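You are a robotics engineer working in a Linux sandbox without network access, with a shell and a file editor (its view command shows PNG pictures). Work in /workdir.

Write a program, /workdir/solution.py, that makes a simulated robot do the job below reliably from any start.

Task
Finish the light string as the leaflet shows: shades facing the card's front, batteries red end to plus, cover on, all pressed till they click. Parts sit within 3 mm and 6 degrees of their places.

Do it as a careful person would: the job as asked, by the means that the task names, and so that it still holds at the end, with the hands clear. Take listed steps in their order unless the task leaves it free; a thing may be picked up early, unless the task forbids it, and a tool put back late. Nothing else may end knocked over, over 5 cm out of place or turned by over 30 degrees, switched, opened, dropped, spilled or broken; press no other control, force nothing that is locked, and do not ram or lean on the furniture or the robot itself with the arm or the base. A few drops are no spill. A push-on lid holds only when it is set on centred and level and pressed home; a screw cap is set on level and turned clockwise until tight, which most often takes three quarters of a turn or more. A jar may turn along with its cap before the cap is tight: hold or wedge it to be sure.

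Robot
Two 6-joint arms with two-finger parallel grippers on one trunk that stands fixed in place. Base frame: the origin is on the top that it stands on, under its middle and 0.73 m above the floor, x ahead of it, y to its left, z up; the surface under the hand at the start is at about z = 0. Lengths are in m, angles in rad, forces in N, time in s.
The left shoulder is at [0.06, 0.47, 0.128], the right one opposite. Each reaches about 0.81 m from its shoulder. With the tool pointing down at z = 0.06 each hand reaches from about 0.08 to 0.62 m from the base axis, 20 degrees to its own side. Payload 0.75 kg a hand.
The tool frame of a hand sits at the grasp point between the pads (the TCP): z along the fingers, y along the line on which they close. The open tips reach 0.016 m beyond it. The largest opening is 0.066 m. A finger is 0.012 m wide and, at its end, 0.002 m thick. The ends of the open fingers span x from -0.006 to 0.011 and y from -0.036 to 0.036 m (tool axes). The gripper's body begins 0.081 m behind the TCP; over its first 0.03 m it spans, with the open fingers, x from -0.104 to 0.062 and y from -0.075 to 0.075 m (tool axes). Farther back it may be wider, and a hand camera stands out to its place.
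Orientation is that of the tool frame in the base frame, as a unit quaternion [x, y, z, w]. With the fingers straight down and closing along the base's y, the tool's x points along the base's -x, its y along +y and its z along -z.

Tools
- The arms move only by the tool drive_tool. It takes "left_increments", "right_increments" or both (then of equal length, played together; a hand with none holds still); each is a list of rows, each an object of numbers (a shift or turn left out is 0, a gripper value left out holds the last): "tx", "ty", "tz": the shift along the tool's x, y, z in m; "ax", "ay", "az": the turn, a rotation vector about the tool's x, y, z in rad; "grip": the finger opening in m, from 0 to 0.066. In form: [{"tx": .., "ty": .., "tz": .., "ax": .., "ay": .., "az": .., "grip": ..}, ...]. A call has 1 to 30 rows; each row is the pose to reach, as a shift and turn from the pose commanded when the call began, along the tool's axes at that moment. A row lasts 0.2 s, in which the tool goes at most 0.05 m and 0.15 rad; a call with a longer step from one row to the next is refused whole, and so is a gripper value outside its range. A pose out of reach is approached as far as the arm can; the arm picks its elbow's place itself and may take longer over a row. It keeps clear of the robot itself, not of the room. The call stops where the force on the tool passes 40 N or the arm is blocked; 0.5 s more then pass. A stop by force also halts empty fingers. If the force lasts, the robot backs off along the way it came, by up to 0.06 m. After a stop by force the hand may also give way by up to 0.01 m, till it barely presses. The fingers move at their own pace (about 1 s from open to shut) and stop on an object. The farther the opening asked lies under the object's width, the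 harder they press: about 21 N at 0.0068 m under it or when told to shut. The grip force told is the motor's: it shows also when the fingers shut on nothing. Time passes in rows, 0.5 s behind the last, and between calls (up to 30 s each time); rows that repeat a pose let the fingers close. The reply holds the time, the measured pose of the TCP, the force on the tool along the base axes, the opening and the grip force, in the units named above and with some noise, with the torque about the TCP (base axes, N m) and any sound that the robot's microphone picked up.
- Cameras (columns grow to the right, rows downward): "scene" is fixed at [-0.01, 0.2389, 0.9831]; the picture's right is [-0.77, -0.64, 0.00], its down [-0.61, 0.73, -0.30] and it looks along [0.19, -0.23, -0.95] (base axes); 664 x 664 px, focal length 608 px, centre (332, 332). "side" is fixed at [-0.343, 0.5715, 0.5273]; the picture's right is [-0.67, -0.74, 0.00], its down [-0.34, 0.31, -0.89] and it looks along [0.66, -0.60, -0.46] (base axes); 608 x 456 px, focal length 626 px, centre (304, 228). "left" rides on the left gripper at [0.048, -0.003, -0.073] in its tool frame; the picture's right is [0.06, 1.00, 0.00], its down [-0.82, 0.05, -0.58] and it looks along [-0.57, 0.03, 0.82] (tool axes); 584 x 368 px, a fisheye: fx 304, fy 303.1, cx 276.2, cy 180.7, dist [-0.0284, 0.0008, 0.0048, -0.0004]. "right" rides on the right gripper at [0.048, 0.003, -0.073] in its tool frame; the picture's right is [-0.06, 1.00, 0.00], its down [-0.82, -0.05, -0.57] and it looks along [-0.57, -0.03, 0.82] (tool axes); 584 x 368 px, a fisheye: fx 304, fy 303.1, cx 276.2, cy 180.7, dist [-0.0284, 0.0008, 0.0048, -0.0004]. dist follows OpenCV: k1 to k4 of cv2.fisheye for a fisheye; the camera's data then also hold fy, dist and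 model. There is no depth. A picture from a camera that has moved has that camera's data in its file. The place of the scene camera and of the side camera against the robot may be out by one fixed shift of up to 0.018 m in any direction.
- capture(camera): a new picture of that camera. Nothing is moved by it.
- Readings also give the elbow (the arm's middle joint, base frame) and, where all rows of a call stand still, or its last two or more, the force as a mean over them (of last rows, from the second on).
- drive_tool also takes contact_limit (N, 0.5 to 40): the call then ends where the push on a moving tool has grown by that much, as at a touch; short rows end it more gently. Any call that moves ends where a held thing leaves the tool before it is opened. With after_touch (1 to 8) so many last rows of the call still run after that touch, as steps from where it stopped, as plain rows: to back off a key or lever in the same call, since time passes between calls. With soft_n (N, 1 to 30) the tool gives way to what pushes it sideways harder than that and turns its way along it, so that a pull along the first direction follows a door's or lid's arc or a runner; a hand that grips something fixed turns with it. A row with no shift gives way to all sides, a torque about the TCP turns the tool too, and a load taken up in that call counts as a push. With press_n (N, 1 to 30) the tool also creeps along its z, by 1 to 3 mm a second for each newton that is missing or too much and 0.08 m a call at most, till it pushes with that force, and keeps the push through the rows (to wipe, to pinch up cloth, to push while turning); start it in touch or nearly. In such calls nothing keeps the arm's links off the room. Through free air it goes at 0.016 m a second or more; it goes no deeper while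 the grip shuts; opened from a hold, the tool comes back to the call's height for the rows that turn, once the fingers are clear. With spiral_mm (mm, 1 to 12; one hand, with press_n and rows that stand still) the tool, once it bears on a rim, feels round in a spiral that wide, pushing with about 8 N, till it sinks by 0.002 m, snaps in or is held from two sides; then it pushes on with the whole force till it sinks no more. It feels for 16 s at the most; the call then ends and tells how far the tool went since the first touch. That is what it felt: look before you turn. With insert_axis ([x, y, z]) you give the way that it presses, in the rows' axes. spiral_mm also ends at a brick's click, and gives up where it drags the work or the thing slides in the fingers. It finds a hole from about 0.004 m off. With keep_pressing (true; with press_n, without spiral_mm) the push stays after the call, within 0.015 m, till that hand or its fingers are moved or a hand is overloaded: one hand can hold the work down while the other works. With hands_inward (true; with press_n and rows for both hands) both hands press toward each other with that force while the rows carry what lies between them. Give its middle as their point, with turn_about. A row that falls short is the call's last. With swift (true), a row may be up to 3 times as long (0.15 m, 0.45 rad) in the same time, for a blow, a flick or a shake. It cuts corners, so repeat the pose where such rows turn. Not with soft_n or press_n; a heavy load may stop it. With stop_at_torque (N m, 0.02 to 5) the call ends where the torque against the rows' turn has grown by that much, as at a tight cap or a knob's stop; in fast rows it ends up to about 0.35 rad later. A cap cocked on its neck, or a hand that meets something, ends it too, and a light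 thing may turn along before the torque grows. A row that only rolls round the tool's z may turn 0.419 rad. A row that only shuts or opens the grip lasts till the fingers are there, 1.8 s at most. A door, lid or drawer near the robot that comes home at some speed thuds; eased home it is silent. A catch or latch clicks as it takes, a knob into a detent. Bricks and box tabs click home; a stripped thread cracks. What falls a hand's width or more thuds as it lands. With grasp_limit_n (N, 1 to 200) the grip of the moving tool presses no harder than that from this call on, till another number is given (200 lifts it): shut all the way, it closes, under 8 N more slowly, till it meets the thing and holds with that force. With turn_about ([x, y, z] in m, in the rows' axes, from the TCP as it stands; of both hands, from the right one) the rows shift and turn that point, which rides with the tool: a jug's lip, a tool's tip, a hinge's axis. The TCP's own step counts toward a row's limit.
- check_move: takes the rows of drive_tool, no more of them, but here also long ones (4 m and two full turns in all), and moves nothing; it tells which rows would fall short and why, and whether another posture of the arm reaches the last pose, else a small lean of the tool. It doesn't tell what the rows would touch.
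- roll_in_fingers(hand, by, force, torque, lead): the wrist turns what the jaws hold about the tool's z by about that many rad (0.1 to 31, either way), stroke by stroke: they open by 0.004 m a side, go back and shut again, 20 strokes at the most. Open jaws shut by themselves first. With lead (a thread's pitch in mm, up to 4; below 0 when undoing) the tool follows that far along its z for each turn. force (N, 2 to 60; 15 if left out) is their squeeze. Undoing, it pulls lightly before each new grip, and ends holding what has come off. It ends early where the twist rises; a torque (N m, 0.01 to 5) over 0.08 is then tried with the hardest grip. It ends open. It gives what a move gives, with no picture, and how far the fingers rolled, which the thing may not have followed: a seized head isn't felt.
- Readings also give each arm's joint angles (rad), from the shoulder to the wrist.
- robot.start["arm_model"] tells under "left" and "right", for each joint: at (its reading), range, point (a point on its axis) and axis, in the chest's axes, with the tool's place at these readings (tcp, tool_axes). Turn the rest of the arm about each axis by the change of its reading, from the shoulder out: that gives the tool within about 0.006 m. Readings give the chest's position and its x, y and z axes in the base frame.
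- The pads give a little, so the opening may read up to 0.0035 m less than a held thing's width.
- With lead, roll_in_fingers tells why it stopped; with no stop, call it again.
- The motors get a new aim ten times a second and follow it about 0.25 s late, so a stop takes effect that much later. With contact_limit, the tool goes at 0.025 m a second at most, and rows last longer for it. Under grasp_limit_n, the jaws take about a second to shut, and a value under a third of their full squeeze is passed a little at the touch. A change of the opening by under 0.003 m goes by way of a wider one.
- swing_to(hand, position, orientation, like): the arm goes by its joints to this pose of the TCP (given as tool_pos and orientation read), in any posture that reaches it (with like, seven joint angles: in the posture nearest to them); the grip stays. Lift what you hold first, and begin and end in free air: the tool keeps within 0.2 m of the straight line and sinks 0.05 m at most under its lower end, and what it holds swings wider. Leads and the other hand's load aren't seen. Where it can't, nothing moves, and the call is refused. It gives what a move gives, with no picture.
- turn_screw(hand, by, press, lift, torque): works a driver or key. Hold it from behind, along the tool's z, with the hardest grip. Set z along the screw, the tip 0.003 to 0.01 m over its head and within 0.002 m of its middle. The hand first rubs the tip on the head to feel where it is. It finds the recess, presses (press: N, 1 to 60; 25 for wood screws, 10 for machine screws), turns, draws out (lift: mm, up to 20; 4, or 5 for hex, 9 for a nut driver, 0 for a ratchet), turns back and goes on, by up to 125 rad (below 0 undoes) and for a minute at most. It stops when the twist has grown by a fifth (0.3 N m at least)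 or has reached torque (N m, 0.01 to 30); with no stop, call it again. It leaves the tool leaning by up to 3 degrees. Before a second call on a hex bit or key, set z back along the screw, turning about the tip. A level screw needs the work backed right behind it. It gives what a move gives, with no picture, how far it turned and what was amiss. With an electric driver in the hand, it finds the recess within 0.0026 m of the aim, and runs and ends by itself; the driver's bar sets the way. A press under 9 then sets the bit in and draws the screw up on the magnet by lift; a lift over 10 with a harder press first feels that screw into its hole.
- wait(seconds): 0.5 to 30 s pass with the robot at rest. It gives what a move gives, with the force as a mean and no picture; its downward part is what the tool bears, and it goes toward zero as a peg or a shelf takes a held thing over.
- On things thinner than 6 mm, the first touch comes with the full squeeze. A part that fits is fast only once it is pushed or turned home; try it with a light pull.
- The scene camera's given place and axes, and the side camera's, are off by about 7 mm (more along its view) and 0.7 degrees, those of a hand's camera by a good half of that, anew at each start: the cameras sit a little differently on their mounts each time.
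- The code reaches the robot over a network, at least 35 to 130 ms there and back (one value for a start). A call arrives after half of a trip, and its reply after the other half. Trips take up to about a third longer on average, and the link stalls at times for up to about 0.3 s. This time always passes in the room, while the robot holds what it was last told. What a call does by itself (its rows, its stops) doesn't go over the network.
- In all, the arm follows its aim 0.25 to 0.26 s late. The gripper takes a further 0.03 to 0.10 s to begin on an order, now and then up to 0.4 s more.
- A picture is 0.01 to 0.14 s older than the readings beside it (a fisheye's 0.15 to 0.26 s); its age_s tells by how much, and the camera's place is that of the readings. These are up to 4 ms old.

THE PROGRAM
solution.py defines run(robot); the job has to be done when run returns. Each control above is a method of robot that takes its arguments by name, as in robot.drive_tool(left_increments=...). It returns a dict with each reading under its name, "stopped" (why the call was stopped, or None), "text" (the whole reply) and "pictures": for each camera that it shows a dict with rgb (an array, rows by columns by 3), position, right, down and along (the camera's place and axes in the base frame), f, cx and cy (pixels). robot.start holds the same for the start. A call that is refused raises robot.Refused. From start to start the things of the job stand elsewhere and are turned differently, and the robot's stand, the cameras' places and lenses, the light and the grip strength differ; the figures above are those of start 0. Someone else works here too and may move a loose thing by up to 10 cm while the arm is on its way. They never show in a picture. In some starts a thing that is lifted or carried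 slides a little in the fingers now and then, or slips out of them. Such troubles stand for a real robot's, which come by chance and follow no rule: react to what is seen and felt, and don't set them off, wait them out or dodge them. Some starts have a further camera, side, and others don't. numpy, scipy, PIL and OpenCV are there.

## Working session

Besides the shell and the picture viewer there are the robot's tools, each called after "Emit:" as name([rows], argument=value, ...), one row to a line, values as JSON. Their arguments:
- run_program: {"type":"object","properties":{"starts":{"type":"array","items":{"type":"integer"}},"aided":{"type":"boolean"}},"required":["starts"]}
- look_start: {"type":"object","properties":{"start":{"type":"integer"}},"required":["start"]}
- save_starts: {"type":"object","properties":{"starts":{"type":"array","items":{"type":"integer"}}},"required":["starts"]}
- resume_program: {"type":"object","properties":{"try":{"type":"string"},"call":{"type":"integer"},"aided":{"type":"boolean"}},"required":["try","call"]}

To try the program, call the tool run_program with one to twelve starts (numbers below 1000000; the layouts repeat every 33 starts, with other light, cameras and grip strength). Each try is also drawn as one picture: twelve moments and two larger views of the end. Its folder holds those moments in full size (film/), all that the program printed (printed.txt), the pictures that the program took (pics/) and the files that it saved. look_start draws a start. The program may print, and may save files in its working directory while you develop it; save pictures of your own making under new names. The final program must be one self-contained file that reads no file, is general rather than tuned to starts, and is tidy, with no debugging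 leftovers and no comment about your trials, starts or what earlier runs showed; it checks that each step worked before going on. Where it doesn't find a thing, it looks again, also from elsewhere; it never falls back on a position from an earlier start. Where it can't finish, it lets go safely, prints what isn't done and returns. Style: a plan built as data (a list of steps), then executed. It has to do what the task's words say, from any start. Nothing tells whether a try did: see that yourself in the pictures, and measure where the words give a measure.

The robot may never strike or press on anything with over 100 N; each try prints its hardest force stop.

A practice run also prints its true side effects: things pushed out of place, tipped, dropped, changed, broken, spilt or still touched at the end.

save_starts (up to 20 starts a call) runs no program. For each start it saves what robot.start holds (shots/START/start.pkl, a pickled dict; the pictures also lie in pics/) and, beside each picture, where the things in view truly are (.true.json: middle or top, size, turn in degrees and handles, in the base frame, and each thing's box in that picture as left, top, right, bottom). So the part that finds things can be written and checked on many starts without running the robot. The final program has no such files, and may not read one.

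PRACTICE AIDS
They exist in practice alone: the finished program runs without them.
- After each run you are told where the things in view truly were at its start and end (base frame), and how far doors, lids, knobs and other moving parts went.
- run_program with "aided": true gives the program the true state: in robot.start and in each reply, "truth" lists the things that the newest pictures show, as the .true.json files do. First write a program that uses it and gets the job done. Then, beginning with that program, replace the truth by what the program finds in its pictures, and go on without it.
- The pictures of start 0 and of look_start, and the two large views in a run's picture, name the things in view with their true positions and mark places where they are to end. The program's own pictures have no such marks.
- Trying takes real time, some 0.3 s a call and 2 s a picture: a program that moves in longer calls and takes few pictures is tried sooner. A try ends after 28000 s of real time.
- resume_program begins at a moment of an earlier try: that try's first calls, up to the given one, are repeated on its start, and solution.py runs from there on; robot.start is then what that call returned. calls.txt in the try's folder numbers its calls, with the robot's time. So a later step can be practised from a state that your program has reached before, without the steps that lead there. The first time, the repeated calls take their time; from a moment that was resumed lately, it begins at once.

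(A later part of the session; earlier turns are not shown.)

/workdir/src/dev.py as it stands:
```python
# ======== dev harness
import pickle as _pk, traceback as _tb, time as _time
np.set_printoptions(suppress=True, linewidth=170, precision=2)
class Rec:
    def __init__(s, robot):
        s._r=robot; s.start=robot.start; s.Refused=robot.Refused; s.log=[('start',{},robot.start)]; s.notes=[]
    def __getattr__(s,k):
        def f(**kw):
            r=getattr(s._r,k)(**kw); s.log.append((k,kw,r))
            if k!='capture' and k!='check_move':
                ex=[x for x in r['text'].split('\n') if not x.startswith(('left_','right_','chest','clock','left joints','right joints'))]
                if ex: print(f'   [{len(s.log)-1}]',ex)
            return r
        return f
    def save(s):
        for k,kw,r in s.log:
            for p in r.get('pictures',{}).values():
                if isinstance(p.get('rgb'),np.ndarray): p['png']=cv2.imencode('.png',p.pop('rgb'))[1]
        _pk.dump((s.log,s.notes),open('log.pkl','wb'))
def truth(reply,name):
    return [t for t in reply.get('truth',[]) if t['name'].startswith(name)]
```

```bash
cd /workdir && cat build.sh && wc -l src/*.py && cat src/a_geom.py src/b_view.py
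```

```text
#!/bin/bash
cd /workdir; cat src/[a-z]_*.py > core.py
if [ -n "$1" ]; then cat core.py src/dev.py $1 > solution.py; else cp core.py solution.py; fi
python3 -c "import ast;ast.parse(open('/workdir/solution.py').read())"
   84 src/a_geom.py
  134 src/b_view.py
   69 src/c_card.py
  286 src/d_arm.py
   21 src/dev.py
  163 src/e_parts.py
  757 total
"""Assemble the light string: shades on their bulbs, batteries in the box, cover on top.

All places are kept in a world frame that is tied to the card and lies close to the base frame.
The hands' readings are corrected by what their cameras see of the card and of their own fingers.
"""
from dataclasses import dataclass, field

import cv2
import numpy as np
from scipy.optimize import least_squares
from scipy.spatial.transform import Rotation

UP = np.array([0.0, 0.0, 1.0])
DOWN = np.diag([-1.0, 1.0, -1.0])  # tool axes with the fingers down and the camera on the robot's side


class Trouble(Exception):
    """A step did not work out."""


# ---------------------------------------------------------------- geometry

def turn(vector):
    return cv2.Rodrigues(np.asarray(vector, float))[0]


def rotvec(matrix):
    return Rotation.from_matrix(matrix).as_rotvec()


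def wrap(angle, period=2 * np.pi):
    return (angle + period / 2) % period - period / 2


def unit(v):
    return v / (np.linalg.norm(v, axis=-1, keepdims=True) + 1e-12)


def heading(v):
    return np.arctan2(v[1], v[0])


def flat(angle):
    """Level unit vectors with these headings."""
    return np.stack([np.cos(angle), np.sin(angle), np.zeros_like(angle)], -1)


@dataclass
class Pose:
    R: np.ndarray
    p: np.ndarray

    def __matmul__(self, other):
        if isinstance(other, Pose):
            return Pose(self.R @ other.R, self.R @ other.p + self.p)
        return np.asarray(other) @ self.R.T + self.p

    def inv(self):
        return Pose(self.R.T, -self.R.T @ self.p)

    def shifted(self, by):
        return Pose(self.R, self.p + by)

    def nudged(self, x):
        """Turned by x[:3] about its own origin and shifted by x[3:], both in the outer frame's axes."""
        return Pose(turn(x[:3]) @ self.R, self.p + x[3:])

    def minus(self, other):
        return np.r_[rotvec(self.R @ other.R.T), self.p - other.p]

    @property
    def yaw(self):
        return heading(self.R[:, 1]) - np.pi / 2


def upright(p, yaw=0.0):
    return Pose(turn(UP * yaw), np.array(p, float))


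def hanging(p, yaw=0.0, pitch=0.0):
    """A tool pose with the fingers down; a positive pitch swings the wrist toward the camera's side."""
    return Pose(turn(UP * yaw) @ DOWN @ turn([0, -pitch, 0]), np.array(p, float))


# ---------------------------------------------------------------- pictures

class View:
    """A picture with its lens; pose is the camera's place, as given at first and then as corrected."""

    def __init__(self, picture):
        self.rgb = picture["rgb"].astype(np.float32)
        self.f = np.array([picture["f"], picture.get("fy", picture["f"])])
        self.c = np.array([picture["cx"], picture["cy"]])
        self.dist = np.array(picture["dist"]) if picture.get("model") == "fisheye" else None
        u, _, vt = np.linalg.svd(np.array([picture[k] for k in ("right", "down", "along")], float).T)
        self.given = self.pose = Pose(u @ vt, np.array(picture["position"], float))
        self.clear = np.ones(self.rgb.shape[:2], np.float32)  # 0 where the hand's own fingers are

    def bend(self, angle):
        a, k = angle * angle, self.dist
        return 1 + a * (k[0] + a * (k[1] + a * (k[2] + a * k[3])))

    def pixels(self, points, pose=None):
        pose = pose or self.pose
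        x = (np.asarray(points) - pose.p) @ pose.R
        if self.dist is None:
            return x[..., :2] / np.maximum(x[..., 2:], 1e-3) * self.f + self.c
        r = np.hypot(x[..., 0], x[..., 1]) + 1e-12
        angle = np.minimum(np.arctan2(r, x[..., 2]), 1.7)
        return x[..., :2] * (angle * self.bend(angle) / r)[..., None] * self.f + self.c

    def rays(self, pixels):
        m = (np.asarray(pixels, float) - self.c) / self.f
        if self.dist is None:
            return unit(np.concatenate([m, np.ones_like(m[..., :1])], -1)) @ self.pose.R.T
        angle = bent = np.linalg.norm(m, axis=-1, keepdims=True) + 1e-12
        for _ in range(5):
            angle = bent / self.bend(angle)
        return np.concatenate([m * np.sin(angle) / bent, np.cos(angle)], -1) @ self.pose.R.T

    def on_level(self, pixels, z):
        d = self.rays(pixels)
        return self.pose.p + d * (z - self.pose.p[2]) / np.minimum(d[..., 2:], -1e-3)

    def sample(self, pixels, image=None):
        at = np.asarray(pixels, np.float32)
        grid = at.reshape(at.shape[0], -1, 2)
        out = cv2.remap(self.rgb if image is None else image, grid[..., 0], grid[..., 1], cv2.INTER_LINEAR)
        return out.reshape(at.shape[:-1] + out.shape[2:])

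    def shows(self, pixels):
        return self.sample(pixels, self.clear) > 0.99

    def from_above(self, middle, half, cell):
        """A level square around a point as seen from straight above: its points, their colours, and which are seen."""
        ticks = np.arange(-round(half / cell), round(half / cell) + 1) * cell
        points = np.stack(np.meshgrid(ticks, ticks, [0.0], indexing="ij"), -1)[:, :, 0] + middle
        at = self.pixels(points)
        return points, self.sample(at, cv2.GaussianBlur(self.rgb, (0, 0), 0.8)), self.shows(at)

    def normals(self, points, tangents, outward, pose=None):
        """Pixels of edge points, and the edges' unit normals in the picture on the outward side."""
        u = self.pixels(points, pose)
        t = self.pixels(points + 1e-4 * tangents, pose) - u
        n = unit(np.stack([t[:, 1], -t[:, 0]], 1))
        side = (n * (self.pixels(points + 1e-4 * outward, pose) - u)).sum(1, keepdims=True)
        return u, np.where(side < 0, -n, n)

    def edges(self, u, n, reach, level, least, inside=None, outside=None):
        """Seeks along each normal for a fall of level(colour) between the colours inside and outside.

        Returns the places found and their weights, which are 0 where there is no such edge.
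        """
        s = np.arange(-reach - 2.5, reach + 2.6, 0.5)
        at = u[:, None] + s[None, :, None] * n[:, None]
        colour = self.sample(at)
        v = level(colour)
        fall = np.zeros(v.shape[:2], np.float32)
        step = v[:, :-4] - v[:, 4:]
        fall[:, 2:-2] = step if step.ndim == 2 else np.linalg.norm(step, axis=-1)
        clear = self.shows(at)
        ok = np.zeros(fall.shape, bool)
        ok[:, 5:-5] = clear[:, :-10] & clear[:, 10:] & (fall[:, 5:-5] >= np.maximum(fall[:, 4:-6], fall[:, 6:-4]))
        if inside:
            ok[:, 5:-5] &= inside(colour)[:, 1:-9]
        if outside:
            ok[:, 5:-5] &= outside(colour)[:, 10:]
        score = np.where(ok & (fall > least), np.minimum(fall, 4 * least) + 0.01 * fall, 0)
        j = (score * np.exp(-0.5 * (s / reach) ** 2)).argmax(1).clip(3, len(s) - 4)
        i = np.arange(len(j))
        near = np.arange(-3, 4)
        w = (fall[i[:, None], j[:, None] + near] - 0.5 * fall[i, j][:, None]).clip(0)
        offset = s[j] + 0.5 * (w @ near) / (w.sum(1) + 1e-9)
        return u + n * offset[:, None], (score[i, j] > 0).astype(float)


def refine(pose, residuals, prior, sigma, scale, rounds=5):
    """Robust Gauss-Newton on a pose; prior and sigma hold it where the residuals (pixels) say little.

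    Returns the pose, the residuals there, and the information matrix of the residuals alone.
    """
    hold = 0.3 / np.asarray(sigma, float)
    for _ in range(rounds):
        e = residuals(pose)
        J = np.stack([(residuals(pose.nudged(d)) - e) / 1e-5 for d in 1e-5 * np.eye(6)], 1)
        w = 1 / (1 + (e / scale) ** 2)
        info = J.T @ (J * w[:, None])
        pose = pose.nudged(-np.linalg.solve(info + np.diag(hold ** 2), J.T @ (w * e) + hold ** 2 * pose.minus(prior)))
    return pose, residuals(pose), info


def brightness(c):
    return c.max(-1)


def tint(c):
    """Colours recast so that a change of hue counts for more than one of light."""
    return c @ np.array([[0.33, 1.0, 0.0], [0.33, -1.0, -1.5], [0.33, 0.0, 1.5]], np.float32)


def colour_test(red, blue, light):
    """A test for colours whose red/green and blue/green ratios and brightness lie in these ranges."""
    def test(c):
        g = c[..., 1] + 1
        values = ((c[..., 0] + 1) / g, (c[..., 2] + 1) / g, brightness(c))
        return np.all([(v > low) & (v < high) for v, (low, high) in zip(values, (red, blue, light))], 0)
    return test


is_navy = colour_test((0.9, 1.45), (0.97, 1.42), (15, 135))
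is_orange = colour_test((1.55, 9), (0, 0.85), (40, 256))
is_white = colour_test((0.87, 1.35), (0.72, 1.08), (50, 256))
is_purple = colour_test((1.15, 2.2), (1.32, 3), (18, 256))
is_lime = colour_test((0.7, 1.02), (0.2, 0.75), (55, 256))
is_green = colour_test((0.3, 0.93), (0.3, 1.0), (12, 125))
is_blue = colour_test((0.2, 0.93), (1.17, 3), (22, 256))
is_red = colour_test((2.4, 20), (0.45, 1.5), (25, 256))
is_wood = colour_test((1.17, 1.6), (0.45, 0.78), (45, 256))
```

```bash
cd /workdir && cat src/c_card.py src/d_arm.py
```

```text
# ---------------------------------------------------------------- the card

CARD_TOP = 0.010
CARD_FIELD = np.array([0.057, 0.187])  # half sizes of the dark field inside the orange border
RING_RADIUS = 0.017
BULBS = np.array([[-0.022 * (-1) ** k, 0.160 - 0.046 * k, 0.0] for k in range(6)])  # x runs from the front back
BOX = np.array([0.0, -0.1385, 0.0])
PRINT_COLOURS = (is_orange, is_white, is_purple, is_red)


def card_edges():
    """Points on the rims of the rings, the border and the plus label: normals toward the dark field, colour numbers."""
    round_ = flat(np.arange(48) * np.pi / 24)
    parts = [(bulb + RING_RADIUS * round_, round_, k % 3) for k, bulb in enumerate(BULBS)]
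    for middle, half, sense, colour in ((0.0, CARD_FIELD, -1, 0), (-0.178, (0.0242, 0.006), 1, 3)):
        for side in (-1, 1):
            for axis in (0, 1):
                along = np.arange(0.003 - half[1 - axis], half[1 - axis] - 0.002, 0.003)
                points = np.zeros((len(along), 3))
                points[:, axis], points[:, 1 - axis] = side * half[axis], along
                parts.append((points + [0, middle, 0], np.tile(sense * side * np.eye(3)[axis], (len(along), 1)), colour))
    points, outward = (np.vstack([part[i] for part in parts]) for i in (0, 1))
    return points, np.cross(UP, outward), outward, np.concatenate([[k] * len(p) for p, _, k in parts])


CARD_EDGES = card_edges()


def match_card(view, card, span, yaws, scales=(1.0,), cell=0.003):
    """The card near a guess, from a match of its colours seen from above. Returns its pose and its apparent scale."""
    points, colour, seen = view.from_above(card.p, 0.21 + span, cell)
    dark = is_navy(colour)
    layers = np.dstack([test(colour) & seen & ~dark for test in PRINT_COLOURS[:3]] + [dark & seen]).astype(np.float32)
    margin = round(span / cell)
    square = points[margin:-margin, margin:-margin] - card.p
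    best = (0.0, card, 1.0)
    for yaw in card.yaw + np.asarray(yaws):
        for scale in scales:
            x = square @ turn(UP * yaw) / scale
            inner = (abs(x[..., :2]) < CARD_FIELD).all(-1)
            rim = (abs(x[..., :2]) < CARD_FIELD + 0.012).all(-1) & ~inner
            pattern = inner[..., None] * [-0.3, -0.3, -0.3, 0.1] + rim[..., None] * [0, 0, 0, -0.5]
            for k, bulb in enumerate(BULBS):
                d = np.linalg.norm(x - bulb, axis=-1)
                pattern[d < RING_RADIUS] = [0, 0, 0, -0.5]
                pattern[(d < RING_RADIUS) & (d > 0.010), k % 3] = 1
            response = cv2.matchTemplate(layers, pattern.astype(np.float32), cv2.TM_CCORR)
            _, score, _, (j, i) = cv2.minMaxLoc(response / scale ** 2)
            if score > best[0]:
                best = (score, upright(card.p + [(i - margin) * cell, (j - margin) * cell, 0], yaw), scale)
    return best[1:]


def track_card(view, card, sigma, reaches):
    """Fits the camera's pose to the card's edges. Returns it with the count of edge points and their information."""
    points, tangents, outward, colours = CARD_EDGES
    points, tangents, outward = card @ points, tangents @ card.R.T, outward @ card.R.T
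    rows = np.arange(len(points))
    pose = view.pose
    for reach in reaches:
        u, n = view.normals(points, tangents, outward, pose)
        found, w = view.edges(u, n, reach, brightness, 9, outside=is_navy,
                              inside=lambda c: np.stack([test(c) for test in PRINT_COLOURS])[colours, rows])
        seen = w > 0
        pose, e, info = refine(pose, lambda at: ((view.pixels(points[seen], at) - found[seen]) * n[seen]).sum(1),
                               view.pose, sigma, reach / 5, 3)
    return pose, int((abs(e) < 0.7).sum()), info


# ---------------------------------------------------------------- the arms

JOINTS = [0, 1, 3, 4, 5, 6]
PLAY = np.array([4.5, 9.5, 7.5, 3.0, 1.5, 4.0]) * 1e-3  # rad by which a joint's friction holds it behind its aim
ERROR_SIZES = np.array([0.008, 0.008, 0.008, 0.025, 0.025, 0.04]  # the joints' zeros
                       + [0.006] * 2  # sag of shoulder and elbow
                       + [0.006, 0.006, 0.02] + [0.02, 0.02, 0.006]  # turn and shift of the arm's foot
                       + [0.008] * 2 + [0.0015] * 2)  # tilt and shift of the fingers on the wrist
OPEN = 0.066
TOUCH = 4.5  # N
PAD_X, TIP_Z = 0.0032, 0.0168  # the middle of the fingertips in the tool frame
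FINGER_TIP = np.array([[0.0081, 0.0, TIP_Z], [-0.0016, 0.0, TIP_Z], [0.0081, 0.0021, TIP_Z]])
FINGER_EDGES = (  # start, direction, outward side, stretch and count for the outline's straight edges
    (FINGER_TIP[0], [-1, 0, 0], [0, 0, 1], (0.0012, 0.0085), 6),
    (FINGER_TIP[1], [-0.168, 0, -1], [-1, 0, 0], (0.002, 0.045), 14),
    (FINGER_TIP[2], [0.238, 0.305, -1], [0, 1, 0.3], (0.002, 0.020), 14))


def finger_edges(width):
    points, tangents, outward = [], [], []
    for mirror in ([1, -1, 1], [1, 1, 1]):
        for start, way, out, stretch, count in FINGER_EDGES:
            points.append((start + [0, width / 2, 0] + np.linspace(*stretch, count)[:, None] * way) * mirror)
            tangents.append(np.tile(np.multiply(way, mirror), (count, 1)))
            outward.append(np.tile(np.multiply(out, mirror), (count, 1)))
    return np.vstack(points), np.vstack(tangents), np.vstack(outward)


class Arm:
    """One arm: its kinematics, its aim, and the estimate of where it truly is for what it reads."""

    def __init__(self, robot, name):
        self.robot, self.name = robot, name
        self.model = robot.start["arm_model"][name]
        self.chest = np.array(robot.start["chest position"])
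        self.shoulder = self.chest + self.model["point"][1]
        self.sense = self.model["axis"][0][2]
        self.limits = np.array(self.model["range"])[JOINTS]
        self.note(robot.start)
        self.aim, self.bias = self.q.copy(), np.zeros(6)
        self.lens = self.nominal = self.read.inv() @ View(robot.start["pictures"][name]).given
        self.errors, self.sightings = np.zeros(len(ERROR_SIZES)), []

    # kinematics of the readings

    def chain(self, q):
        """The tool's pose for these joint readings, and the joints' axes and places."""
        moved, axes, places = Pose(np.eye(3), self.chest), [], []
        for j, angle in zip(JOINTS, q):
            axis, point = unit(np.array(self.model["axis"][j])), np.array(self.model["point"][j])
            axes.append(moved.R @ axis)
            places.append(moved @ point)
            R = turn(axis * (angle - self.model["at"][j]))
            moved = moved @ Pose(R, point - R @ point)
        u, _, vt = np.linalg.svd(np.array(self.model["tool_axes"]).T)
        return moved @ Pose(u @ vt, np.array(self.model["tcp"])), np.array(axes), np.array(places)

    def jacobian(self, q):
        pose, axes, places = self.chain(q)
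        return pose, np.vstack([axes.T, np.cross(axes, pose.p - places).T])

    def solve(self, pose, q=None):
        """Joint readings for a read pose with the elbow up, or None if it is out of reach."""
        if q is None:
            bearing = heading(pose.p - self.shoulder)
            q = np.array([self.sense * bearing, 0.0, 1.6, 0.0, 1.5, self.sense * wrap(bearing - pose.yaw)])
        for _ in range(30):
            now, J = self.jacobian(q)
            miss = pose.minus(now)
            if abs(miss).max() < 1e-6:
                return q
            step = np.linalg.solve(J.T @ J + 1e-6 * np.eye(6), J.T @ miss)
            q = q + step / max(1, abs(step).max() / 0.4)
        return None

    def note(self, reply):
        self.reply = reply
        self.read = Pose(Rotation.from_quat(reply[self.name + "_orientation"]).as_matrix(),
                         np.array(reply[self.name + "_tool_pos"]))
        rough = np.array(reply[self.name + "_joint angles"])[JOINTS]
        exact = self.solve(self.read, rough)
        self.q = rough if exact is None else exact
        self.width = reply[self.name + "_gripper_width"]
        self.force = np.array(reply[self.name + "_force"])

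    # from readings to the truth

    def error_terms(self, q):
        """The true tool's turn and shift for each unit of the errors listed in ERROR_SIZES."""
        pose, J = self.jacobian(q)
        sag = J[:, 1:3] * J[5, 1:3] / 0.3
        base = np.eye(6)
        base[3:, :3] = np.cross(np.eye(3), pose.p - self.shoulder).T
        return np.hstack([J, sag, base, np.kron(np.eye(2), pose.R[:, :2])])

    def true(self, read=None, q=None):
        read, q = (self.read, self.q) if read is None else (read, q)
        return read.nudged(self.error_terms(q) @ self.errors)

    @property
    def foot(self):
        """Where the arm stands on the table."""
        return (self.shoulder + self.errors[11:14]) * [1, 1, 0]

    def joints_for(self, pose):
        """The joint readings at which the tool truly is at this pose, or None."""
        q = self.solve(pose)
        for _ in range(2):
            if q is not None:
                off = self.error_terms(q) @ self.errors
                q = self.solve(Pose(turn(-off[:3]) @ pose.R, pose.p - off[3:]), q)
        inside = q is not None and (q > self.limits[:, 0] + 0.03).all() and (q < self.limits[:, 1] - 0.03).all()
        return q if inside else None

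    def learn(self, read, q, seen, info):
        """Takes in that the tool was seen at one pose while it read another; nearby sightings count most."""
        self.sightings.append((q, self.error_terms(q), seen.minus(read), np.linalg.inv(info + np.eye(6))))
        normal, right = np.diag(1 / ERROR_SIZES ** 2), np.zeros(len(ERROR_SIZES))
        for age, (then, terms, off, spread) in enumerate(reversed(self.sightings)):
            scatter = np.array([0.003] * 3 + [0.0007] * 3) * (0.3 + min(2 * np.linalg.norm(then - q), 1) + 0.1 * age)
            weight = np.linalg.inv(spread + np.diag(scatter ** 2))
            normal += terms.T @ weight @ terms
            right += terms.T @ weight @ off
        self.errors = np.linalg.solve(normal, right)

    def find_fingers(self, view):
        """Finds the camera's true place on the hand from the outline of the open fingers."""
        view.clear[:] = 1
        points, tangents, outward = finger_edges(self.width)
        _, n = view.normals(points, tangents, outward, self.nominal)
        shifts = np.stack(np.meshgrid(*[np.arange(-0.014, 0.0141, 0.001)] * 3), -1).reshape(-1, 3)
        u = view.pixels(points - shifts[:, None], self.nominal)
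        shade = cv2.GaussianBlur(np.log(brightness(view.rgb) + 15), (0, 0), 1.2)
        contrast = (view.sample(u + 2.5 * n, shade) - view.sample(u - 2.5 * n, shade)).clip(-0.3, 0.7).mean(1)
        lens = self.nominal.shifted(shifts[contrast.argmax()])
        for reach in (5, 3, 2):
            u, n = view.normals(points, tangents, outward, lens)
            found, w = view.edges(u, n, reach, lambda c: -brightness(c), 15)
            lens, e, _ = refine(lens, lambda at: w * ((view.pixels(points, at) - found) * n).sum(1),
                                self.nominal, [0.003] * 3 + [0.01] * 3, reach / 4)
        if (w * (abs(e) < 0.7)).mean() < 0.75:
            return False
        self.lens = lens
        return True

    def finger_mask(self, view):
        """1 where the picture is clear of the fingers."""
        mask = np.ones(view.rgb.shape[:2], np.uint8)
        s = np.linspace(0, 1, 12)[:, None]
        outline = np.array([FINGER_TIP[1] + [-0.0126, 0, -0.075], FINGER_TIP[1], FINGER_TIP[0], FINGER_TIP[2],
                            FINGER_TIP[2] + [0.0095, 0.0122, -0.04], [0.02, 0.06, -0.03], [-0.03, 0.06, -0.07]])
        outline = np.vstack([a + s * (b - a) for a, b in zip(outline, np.roll(outline, -1, 0))])
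        for mirror in ([1, -1, 1], [1, 1, 1]):
            u = view.pixels((outline + [0, self.width / 2, 0]) * mirror, self.lens)
            cv2.fillPoly(mask, [u.round().astype(np.int32)], 0)
        return cv2.erode(mask, np.ones((3, 3), np.uint8)).astype(np.float32)

    def look(self):
        view = View(self.robot.capture(camera=self.name)["pictures"][self.name])
        view.clear = self.finger_mask(view)
        view.read = view.given @ self.nominal.inv()
        q = self.solve(view.read, self.q)
        view.q = self.q if q is None else q
        view.pose = self.true(view.read, view.q) @ self.lens
        return view

    # motion

    def rows(self, poses, grip=None):
        """Rows that lead through these read poses."""
        back, rows = self.chain(self.aim)[0].inv(), []
        for pose in poses:
            step = back @ pose
            rows.append(dict(zip(("tx", "ty", "tz", "ax", "ay", "az"), map(float, np.r_[step.p, rotvec(step.R)]))))
            if grip is not None:
                rows[-1]["grip"] = float(grip)
        return rows

    def drive(self, aims, grip=None, touching=False):
        """Plays joint aims, one a row, and learns in free air how far the joints sag. Raises Trouble at a stop."""
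        before = self.q
        rows = self.rows([self.chain(aim)[0] for aim in aims], grip)
        reply = self.robot.drive_tool(**{self.name + "_increments": rows})
        self.note(reply)
        moved = self.q - before
        if reply["stopped"] or "out of reach" in reply["text"]:
            self.aim, self.bias = self.q.copy(), np.zeros(6)
            raise Trouble(f"the {self.name} hand was stopped: {reply['stopped'] or 'out of reach'}")
        self.aim = np.array(aims[-1])
        if not touching:
            lag = self.aim - self.q
            self.bias = np.where(abs(moved) > 0.004, lag - PLAY * np.sign(moved),
                                 np.clip(self.bias, lag - 1.5 * PLAY, lag + 1.5 * PLAY))

    def lead(self, q, start=None):
        """The aim that brings the joints to rest at q, past their friction."""
        way = q - (self.q if start is None else start)
        return q + self.bias + PLAY * np.clip(way / 0.001, -1, 1)

    def path(self, start, goal, pace=0.035):
        """Joint readings along a straight line of the tool, which turns the way its wrist allows; or None."""
        a, b = self.chain(start)[0], self.chain(goal)[0]
        swing = self.sense * ((goal[0] - goal[5]) - (start[0] - start[5]))
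        tilt = rotvec(turn(-UP * swing) @ b.R @ a.R.T)
        count = int(np.ceil(max(np.linalg.norm(b.p - a.p) / pace, (abs(swing) + np.linalg.norm(tilt)) / 0.125, 1)))
        path = [start]
        for s in np.arange(1, count + 1) / count:
            q = self.solve(Pose(turn(UP * swing * s) @ turn(tilt * s) @ a.R, a.p + s * (b.p - a.p)), path[-1])
            if q is None or (q < self.limits[:, 0]).any() or (q > self.limits[:, 1]).any():
                return None
            path.append(q)
        return path

    def follow(self, path, grip=None):
        for first in range(0, len(path) - 1, 24):
            part = path[first:first + 25]
            self.drive([self.lead(b, a) for a, b in zip(part, part[1:])], grip)

    def go(self, pose, grip=None, pace=0.025, tolerance=None):
        """Moves the true tool straight to a pose; with a tolerance (m), corrects until it rests that near."""
        goal = self.joints_for(pose)
        path = None if goal is None else self.path(self.q, goal, pace)
        if path is None:
            raise Trouble(f"the {self.name} hand does not reach {np.round(pose.p, 3)}")
        self.follow(path, grip)
        if tolerance:
            self.settle(goal, tolerance)

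    def tip_jacobian(self):
        J = self.jacobian(self.q)[1]
        J[3:] += np.cross(J[:3].T, self.read.R[:, 2] * TIP_Z).T
        return J

    def settle(self, goal, tolerance, tries=6):
        """Corrects the fingertips' place, leaving stiff joints alone where the wrist can make up for them."""
        weights = np.array([0.04, 0.04, 0.06, 1, 1, 0.4]) / tolerance
        for _ in range(tries):
            A = self.tip_jacobian() * weights[:, None]
            miss = A @ (goal - self.q)
            if np.linalg.norm(miss) < 1:
                break
            for free in ([4], [3, 4], [3, 4, 5], [0, 3, 4, 5], [0, 1, 3, 4, 5], [0, 2, 3, 4, 5], range(6)):
                step = np.zeros(6)
                step[free] = np.linalg.lstsq(A[:, free], miss, rcond=None)[0]
                if np.linalg.norm(A @ step - miss) < 0.7:
                    break
            self.drive([np.where(step != 0, self.lead(self.q + step), self.aim)])

    def lower(self, goal, force, light=None, step=0.002):
        """Steps down toward a pose, held in line by the wrist, until a snap is heard or the push reaches the force.

        Higher above the goal than light (m), a mere touch ends it. Returns whether it snapped, and the height left.
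        """
        top = self.true().p[2] - goal.p[2]
        origin, start, rest = self.joints_for(goal.shifted(UP * top)), self.q, self.aim
        trim, free, left = np.zeros(6), None, top
        for count, height in enumerate(np.arange(top - step, -0.035, -step)):
            way = self.joints_for(goal.shifted(UP * height)) - origin
            aim = np.where([0, 1, 1, 0, 1, 0], self.lead(start + way, start + way - 1e3 * way), rest + way)
            self.drive([aim + trim], touching=True)
            miss = goal @ [0, 0, TIP_Z] - self.true() @ [0, 0, TIP_Z]
            left = -miss[2]
            if count == 1:
                free = self.force[2]
            push = 0 if free is None else self.force[2] - free
            if self.snaps():
                return True, left
            if push > (TOUCH if light is not None and left > light else force):
                break
            if push < TOUCH and np.linalg.norm(miss[:2]) > 0.0004:
                trim[3:5] += 0.7 * np.linalg.solve(self.tip_jacobian()[3:5, 3:5], miss[:2])
                trim = trim.clip(-0.015, 0.015)
        return False, left

    def snaps(self):
        return sum(line.count("snap") + line.count("click") for line in self.reply["text"].splitlines()
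                   if line.startswith("heard"))

    def ease(self):
        """Stops pushing, without moving."""
        self.drive([self.q + self.bias], touching=True)

    def grip(self, width):
        self.drive([self.aim], width, touching=True)
```

```bash
cd /workdir && cat src/e_parts.py src/dev.py tmp/util.py
```

```text
# ---------------------------------------------------------------- the parts

def lathe(profile, count=60):
    """Points on a body of revolution about z, from (radius, height) pairs in mm."""
    round_ = flat(np.arange(count) * 2 * np.pi / count)
    return np.vstack([r * round_ + z * UP for r, z in profile]) / 1000


def rod(radius, start, end):
    """Points on a cylinder that lies on the table along y, in mm."""
    return lathe([(radius, start), (radius, end)])[:, [0, 2, 1]] + UP * radius / 1000


def block(x, y, low, high):
    return np.array([[i * x, j * y, z] for i in (-1, 1) for j in (-1, 1) for z in (low, high)]) / 1000


def is_ghostly(c):
    """How much less yellow than the table around it each place of a view from above is, from 0 to 1."""
    plain = is_white(c) & (brightness(c) > 0.55 * np.percentile(brightness(c), 80))
    blue = np.log((c[..., 2] + 3) / (c[..., 1] + 3))
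    plain &= abs(blue - np.median(blue[plain])) < 0.11 if plain.any() else False
    around = cv2.blur(blue * plain, (41, 41)) / (cv2.blur(plain.astype(np.float32), (41, 41)) + 1e-3)
    return plain * ((blue - around) / 0.04).clip(0, 1)


@dataclass(eq=False)
class Kind:
    """A kind of part. Its frame lies in the middle of its underside and is parallel to the card's once it is fitted."""
    name: str
    pieces: list  # convex pieces: points and colour test
    marks: list  # patches seen from above: colour test, place along y, half length, half width (none if round)
    level: float  # the height of those patches
    period: float  # the turn after which it is as good as before; 0 if any turn is
    waist: float  # the height at which it is gripped
    depth: float  # the place of that grip along the tool's z
    width: float  # its width there
    side: float = 0.0  # the hand's yaw against the part in the grip for fitting it
    profile: list = ()  # (radius, height) in mm of a shade's body
    face: list = ()  # dark ovals on the -x side: bearing and half width in degrees, height and half height in mm
    faint: bool = False

    def __post_init__(self):
        self.cloud = np.vstack([points for points, _ in self.pieces])
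        self.extent = abs(self.cloud).max(0)

    def grasp(self, yaw=0.0, pitch=0.0):
        """The tool's pose in the part's frame; with no yaw and pitch it is the grip for fitting the part."""
        tool = hanging(UP * self.waist, self.side + yaw, pitch)
        return tool.shifted(-tool.R @ [PAD_X, 0, self.depth])


PUMPKIN_BODY = [(19.8 * np.cos(a) ** 0.85, 16 + 16 * np.sign(a) * abs(np.sin(a)) ** 0.85) for a in np.linspace(-1.1, 1.3, 21)]
GHOST_BODY = [(18, 0), (16.5, 6), (15.7, 14)] + [(15.5 * np.cos(a), 28.5 + 15.5 * np.sin(a)) for a in np.linspace(0, 1.4, 12)]
CAULDRON_BODY = [(12, 0), (15.5, 4), (17.8, 9), (19, 15), (18.5, 29), (18.5, 32)]

PUMPKIN = Kind("pumpkin", [(lathe(PUMPKIN_BODY), is_orange), (lathe([(2.9, 31.5), (2.7, 39)]), is_green)],
               [(is_orange, 0, 0.018, None)], 0.018, 2 * np.pi, 0.017, 0.006, 0.040,
               profile=PUMPKIN_BODY, face=[(-26, 10, 21, 3), (26, 10, 21, 3), (0, 30, 9, 2)])
GHOST = Kind("ghost", [(lathe(GHOST_BODY), is_white)],
             [(is_ghostly, 0, 0.013, None)], 0.031, 2 * np.pi, 0.022, 0.006, 0.032,
             profile=GHOST_BODY, face=[(-20, 8, 29, 3), (20, 8, 29, 3), (0, 9, 20, 3)], faint=True)
CAULDRON = Kind("cauldron", [(lathe(CAULDRON_BODY), is_purple), (lathe([(15, 32), (15, 33)]), is_lime)],
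                [(is_lime, 0, 0.014, None)], 0.033, 0, 0.017, 0.006, 0.038)
BATTERY = Kind("battery", [(rod(7, -11, 25), is_blue), (rod(7, -24, -11), is_red)],
               [(is_blue, 0.007, 0.017, 0.006), (is_red, -0.018, 0.006, 0.006)], 0.011, 2 * np.pi, 0.007, 0.0128, 0.014,
               side=np.pi / 2)
COVER = Kind("cover", [(block(29.5, 31.5, 0, 9), is_green), (block(5, 17, 20.9, 21), is_green)],
             [(is_green, 0, 0.030, 0.029)], 0.008, np.pi, 0.016, 0.0125, 0.010, side=np.pi / 2)
KINDS = (PUMPKIN, GHOST, CAULDRON, BATTERY, COVER)


def spot(view, kind, middle, half, cell=0.002):
    """What looks like this kind of part in a square of the table: (score from 0 to 1, pose), best first."""
    points, colour, seen = view.from_above([middle[0], middle[1], kind.level], half, cell)
    ticks = np.arange(-28, 29) * cell
    x, y = np.meshgrid(ticks, ticks, indexing="ij")
    layers = [(mark[0](colour) * seen).astype(np.float32) for mark in kind.marks]
    yaws = [0.0] if kind.marks[0][3] is None else np.arange(0, kind.period, np.pi / 24)
    responses = np.ones((len(yaws),) + seen.shape, np.float32)
    for response, yaw in zip(responses, yaws):
        across, along = x * np.cos(yaw) + y * np.sin(yaw), y * np.cos(yaw) - x * np.sin(yaw)
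        for layer, (_, place, length, width) in zip(layers, kind.marks):
            out = (np.hypot(x, y) - length if width is None
                   else np.maximum(abs(along - place) - length, abs(across) - width))
            inner, band = out < 0, (out > 0.004) & (out < 0.014)
            np.minimum(response, cv2.filter2D(layer, -1, inner / inner.sum() - 1.5 * band / band.sum()), out=response)
    best = responses.max(0)
    peaks = np.argwhere((best == cv2.dilate(best, np.ones((13, 13), np.uint8))) & (best > 0.2))
    found = []
    for i, j in sorted(peaks, key=lambda ij: -best[tuple(ij)]):
        pose = upright(points[i, j] * [1, 1, 0], yaws[responses[:, i, j].argmax()])
        if all(np.linalg.norm(pose.p - other.p) > 0.02 for _, other in found):
            found.append((float(best[i, j]), pose))
    return found


def outline(view, cloud, pose):
    """Points on a convex piece's outline in the part's frame, with tangents and outward directions."""
    eye, middle = pose.inv() @ view.pose.p, cloud.mean(0)
    axes = np.linalg.svd((middle - eye)[None])[2]
    seen = (cloud - eye) @ axes.T
    seen = seen[:, 1:] / abs(seen[:, :1])
    hull = cv2.convexHull((seen * 1000).astype(np.float32), returnPoints=False)[:, 0]
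    hull = np.r_[hull, hull[0]]
    run = np.r_[0, np.cumsum(np.linalg.norm(np.diff(seen[hull], axis=0), axis=1))]
    at = np.linspace(0, run[-1], int(np.clip(run[-1] * view.f[0] / 3, 24, 120)), endpoint=False)
    before, points, after = (np.stack([np.interp(at + d, run[:-1], c, period=run[-1]) for c in cloud[hull[:-1]].T], 1)
                             for d in (-0.003, 0, 0.003))
    return points, unit(after - before), unit(points - middle)


def fit_outline(view, kind, guess, sigma, reaches):
    """Fits a part's pose to its outline. Returns it with the share of the outline in view that was found."""
    pose = guess
    for reach in reaches:
        matches, in_view = [], 0
        for cloud, test in kind.pieces:
            points, tangents, outward = outline(view, cloud, pose)
            u, n = view.normals(pose @ points, tangents @ pose.R.T, outward @ pose.R.T)
            found, w = view.edges(u, n, reach, tint, 4 if kind.faint else 6, inside=test)
            matches.append((points[w > 0], found[w > 0], n[w > 0]))
            in_view += (view.shows(u + 3 * n) & view.shows(u - 3 * n)).sum()
        points, found, n = (np.vstack(column) for column in zip(*matches))
        if len(points) < 10:
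            return guess, 0.0
        pose, e, _ = refine(pose, lambda at: 0.25 * ((view.pixels(at @ points) - found) * n).sum(1),
                            guess, sigma, 0.25 * max(reach / 4, 0.7), 3)
    return pose, (abs(e) < 0.3).sum() / max(in_view, 30)


def unwrap(view, kind, pose):
    """A shade's side by height and degree from its -x side: heights in mm, darkness, and how squarely it is seen."""
    radii, heights = np.array(kind.profile).T
    z = np.arange(4, heights.max() - 3, 0.5)
    r = np.interp(z, heights, radii)
    round_ = -flat(np.radians(np.arange(360)))
    points = pose @ ((r[:, None, None] * round_ + z[:, None, None] * UP) / 1000)
    normals = unit(round_ - np.gradient(r, z)[:, None, None] * UP) @ pose.R.T
    at = view.pixels(points)
    weight = ((normals * unit(view.pose.p - points)).sum(-1) - 0.12).clip(0, 0.4) * view.shows(at)
    light = view.sample(at)[..., 0] + 5
    plain = cv2.morphologyEx(light, cv2.MORPH_CLOSE, np.ones((21, 31), np.uint8))
    return z, ((0.85 - light / plain) / 0.3).clip(0, 1), weight


def find_face(view, kind, pose):
    """Turns a shade's pose about its axis to match the face. Returns it with how much of a face shows, from 0 to 1."""
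    z, dark, weight = unwrap(view, kind, pose)
    bearing = wrap(np.arange(360), 360)
    face = np.any([np.hypot((bearing - b) / db, (z[:, None] - h) / dh) < 1 for b, db, h, dh in kind.face], 0)
    face = cv2.GaussianBlur(face.astype(np.float32), (1, 0), 0, sigmaY=2)

    def overlap(a, b):
        return np.fft.irfft(np.fft.rfft(a) * np.fft.rfft(b).conj()).sum(0)

    gain = overlap(2 * weight * dark, face) - overlap(weight, face ** 2)
    best = gain.argmax()
    near = np.arange(best - 6, best + 7)
    top = (gain[near % 360] - 0.85 * gain[best]).clip(0) + 1e-9
    return pose @ upright([0, 0, 0], np.radians(top @ near / top.sum())), gain[best] / overlap(weight, face ** 2).max()


# ======== dev harness
import pickle as _pk, traceback as _tb, time as _time
np.set_printoptions(suppress=True, linewidth=170, precision=2)
class Rec:
    def __init__(s, robot):
        s._r=robot; s.start=robot.start; s.Refused=robot.Refused; s.log=[('start',{},robot.start)]; s.notes=[]
    def __getattr__(s,k):
        def f(**kw):
            r=getattr(s._r,k)(**kw); s.log.append((k,kw,r))
            if k!='capture' and k!='check_move':
                ex=[x for x in r['text'].split('\n') if not x.startswith(('left_','right_','chest','clock','left joints','right joints'))]
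                if ex: print(f'   [{len(s.log)-1}]',ex)
            return r
        return f
    def save(s):
        for k,kw,r in s.log:
            for p in r.get('pictures',{}).values():
                if isinstance(p.get('rgb'),np.ndarray): p['png']=cv2.imencode('.png',p.pop('rgb'))[1]
        _pk.dump((s.log,s.notes),open('log.pkl','wb'))
def truth(reply,name):
    return [t for t in reply.get('truth',[]) if t['name'].startswith(name)]
import sys; sys.path.insert(0,'/workdir')
from core import *
import pickle,json,glob
np.set_printoptions(suppress=True,linewidth=170,precision=2)
class Fake:
    class Refused(Exception): pass
    def __init__(s,st): s.start=st
def start(i): return pickle.load(open(f'/workdir/shots/{i}/start.pkl','rb'))
def pic(f):
    d=json.load(open(f[:-4]+'.json'));d['rgb']=cv2.imread(f)[...,::-1];return d
def load(run):
    log,notes=pickle.load(open(run+'/log.pkl','rb'))
    for k,kw,r in log:
        for p in r.get('pictures',{}).values():
            if 'png' in p: p['rgb']=cv2.imdecode(p.pop('png'),1)
    return log,notes
def draw(v,pts,sc=2,col=(0,255,255),im=None,box=None):
    if im is None: im=cv2.resize(v.rgb.clip(0,255).astype(np.uint8),None,fx=sc,fy=sc,interpolation=cv2.INTER_CUBIC)
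    for u in np.reshape(pts,(-1,2)):
        if np.isfinite(u).all() and abs(u).max()<3000: cv2.circle(im,tuple(((u+.5)*sc*16-8).astype(int).tolist()),14,col,-1,cv2.LINE_AA,4)
    return im
def sheet(ims,n,f='/workdir/tmp/a.png'):
    h=max(i.shape[0] for i in ims);w=max(i.shape[1] for i in ims);r=(len(ims)+n-1)//n
    S=np.zeros((r*h,n*w,3),np.uint8)
    for k,im in enumerate(ims): S[k//n*h:k//n*h+im.shape[0],k%n*w:k%n*w+im.shape[1]]=im
    cv2.imwrite(f,S[...,::-1])
def things(i):
    out=[]
    for f in sorted(glob.glob(f'/workdir/shots/{i}/pics/*.true.json')):
        for t in json.load(open(f))['things']:
            if not any(o['name']==t['name'] and np.allclose(o['centre'],t['centre'],atol=.004) for o in out): out.append(t)
    return out
def named(i,n): return [t for t in things(i) if n in t['name']]
```

```bash
cd /workdir; ls; ls runs tmp exp
```

```text
build.sh
card0.py
core.py
exp
explore_lib.py
pics
runs
shots
solution.py
src
start0
tmp
vis0.py
exp:
common.py
cur.py
e1.py
e2.py
e3.py

runs:
004_start0
005_start0
005_start2
006_start0
007_start0
008_start0
009_start1

tmp:
a.png
b.png
ba.py
box.py
det.py
fing.py
fitarm.py
l008.png
l012.png
mont.py
sheet.py
steps.py
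stiff.py
t.py
t2.py
util.py
```

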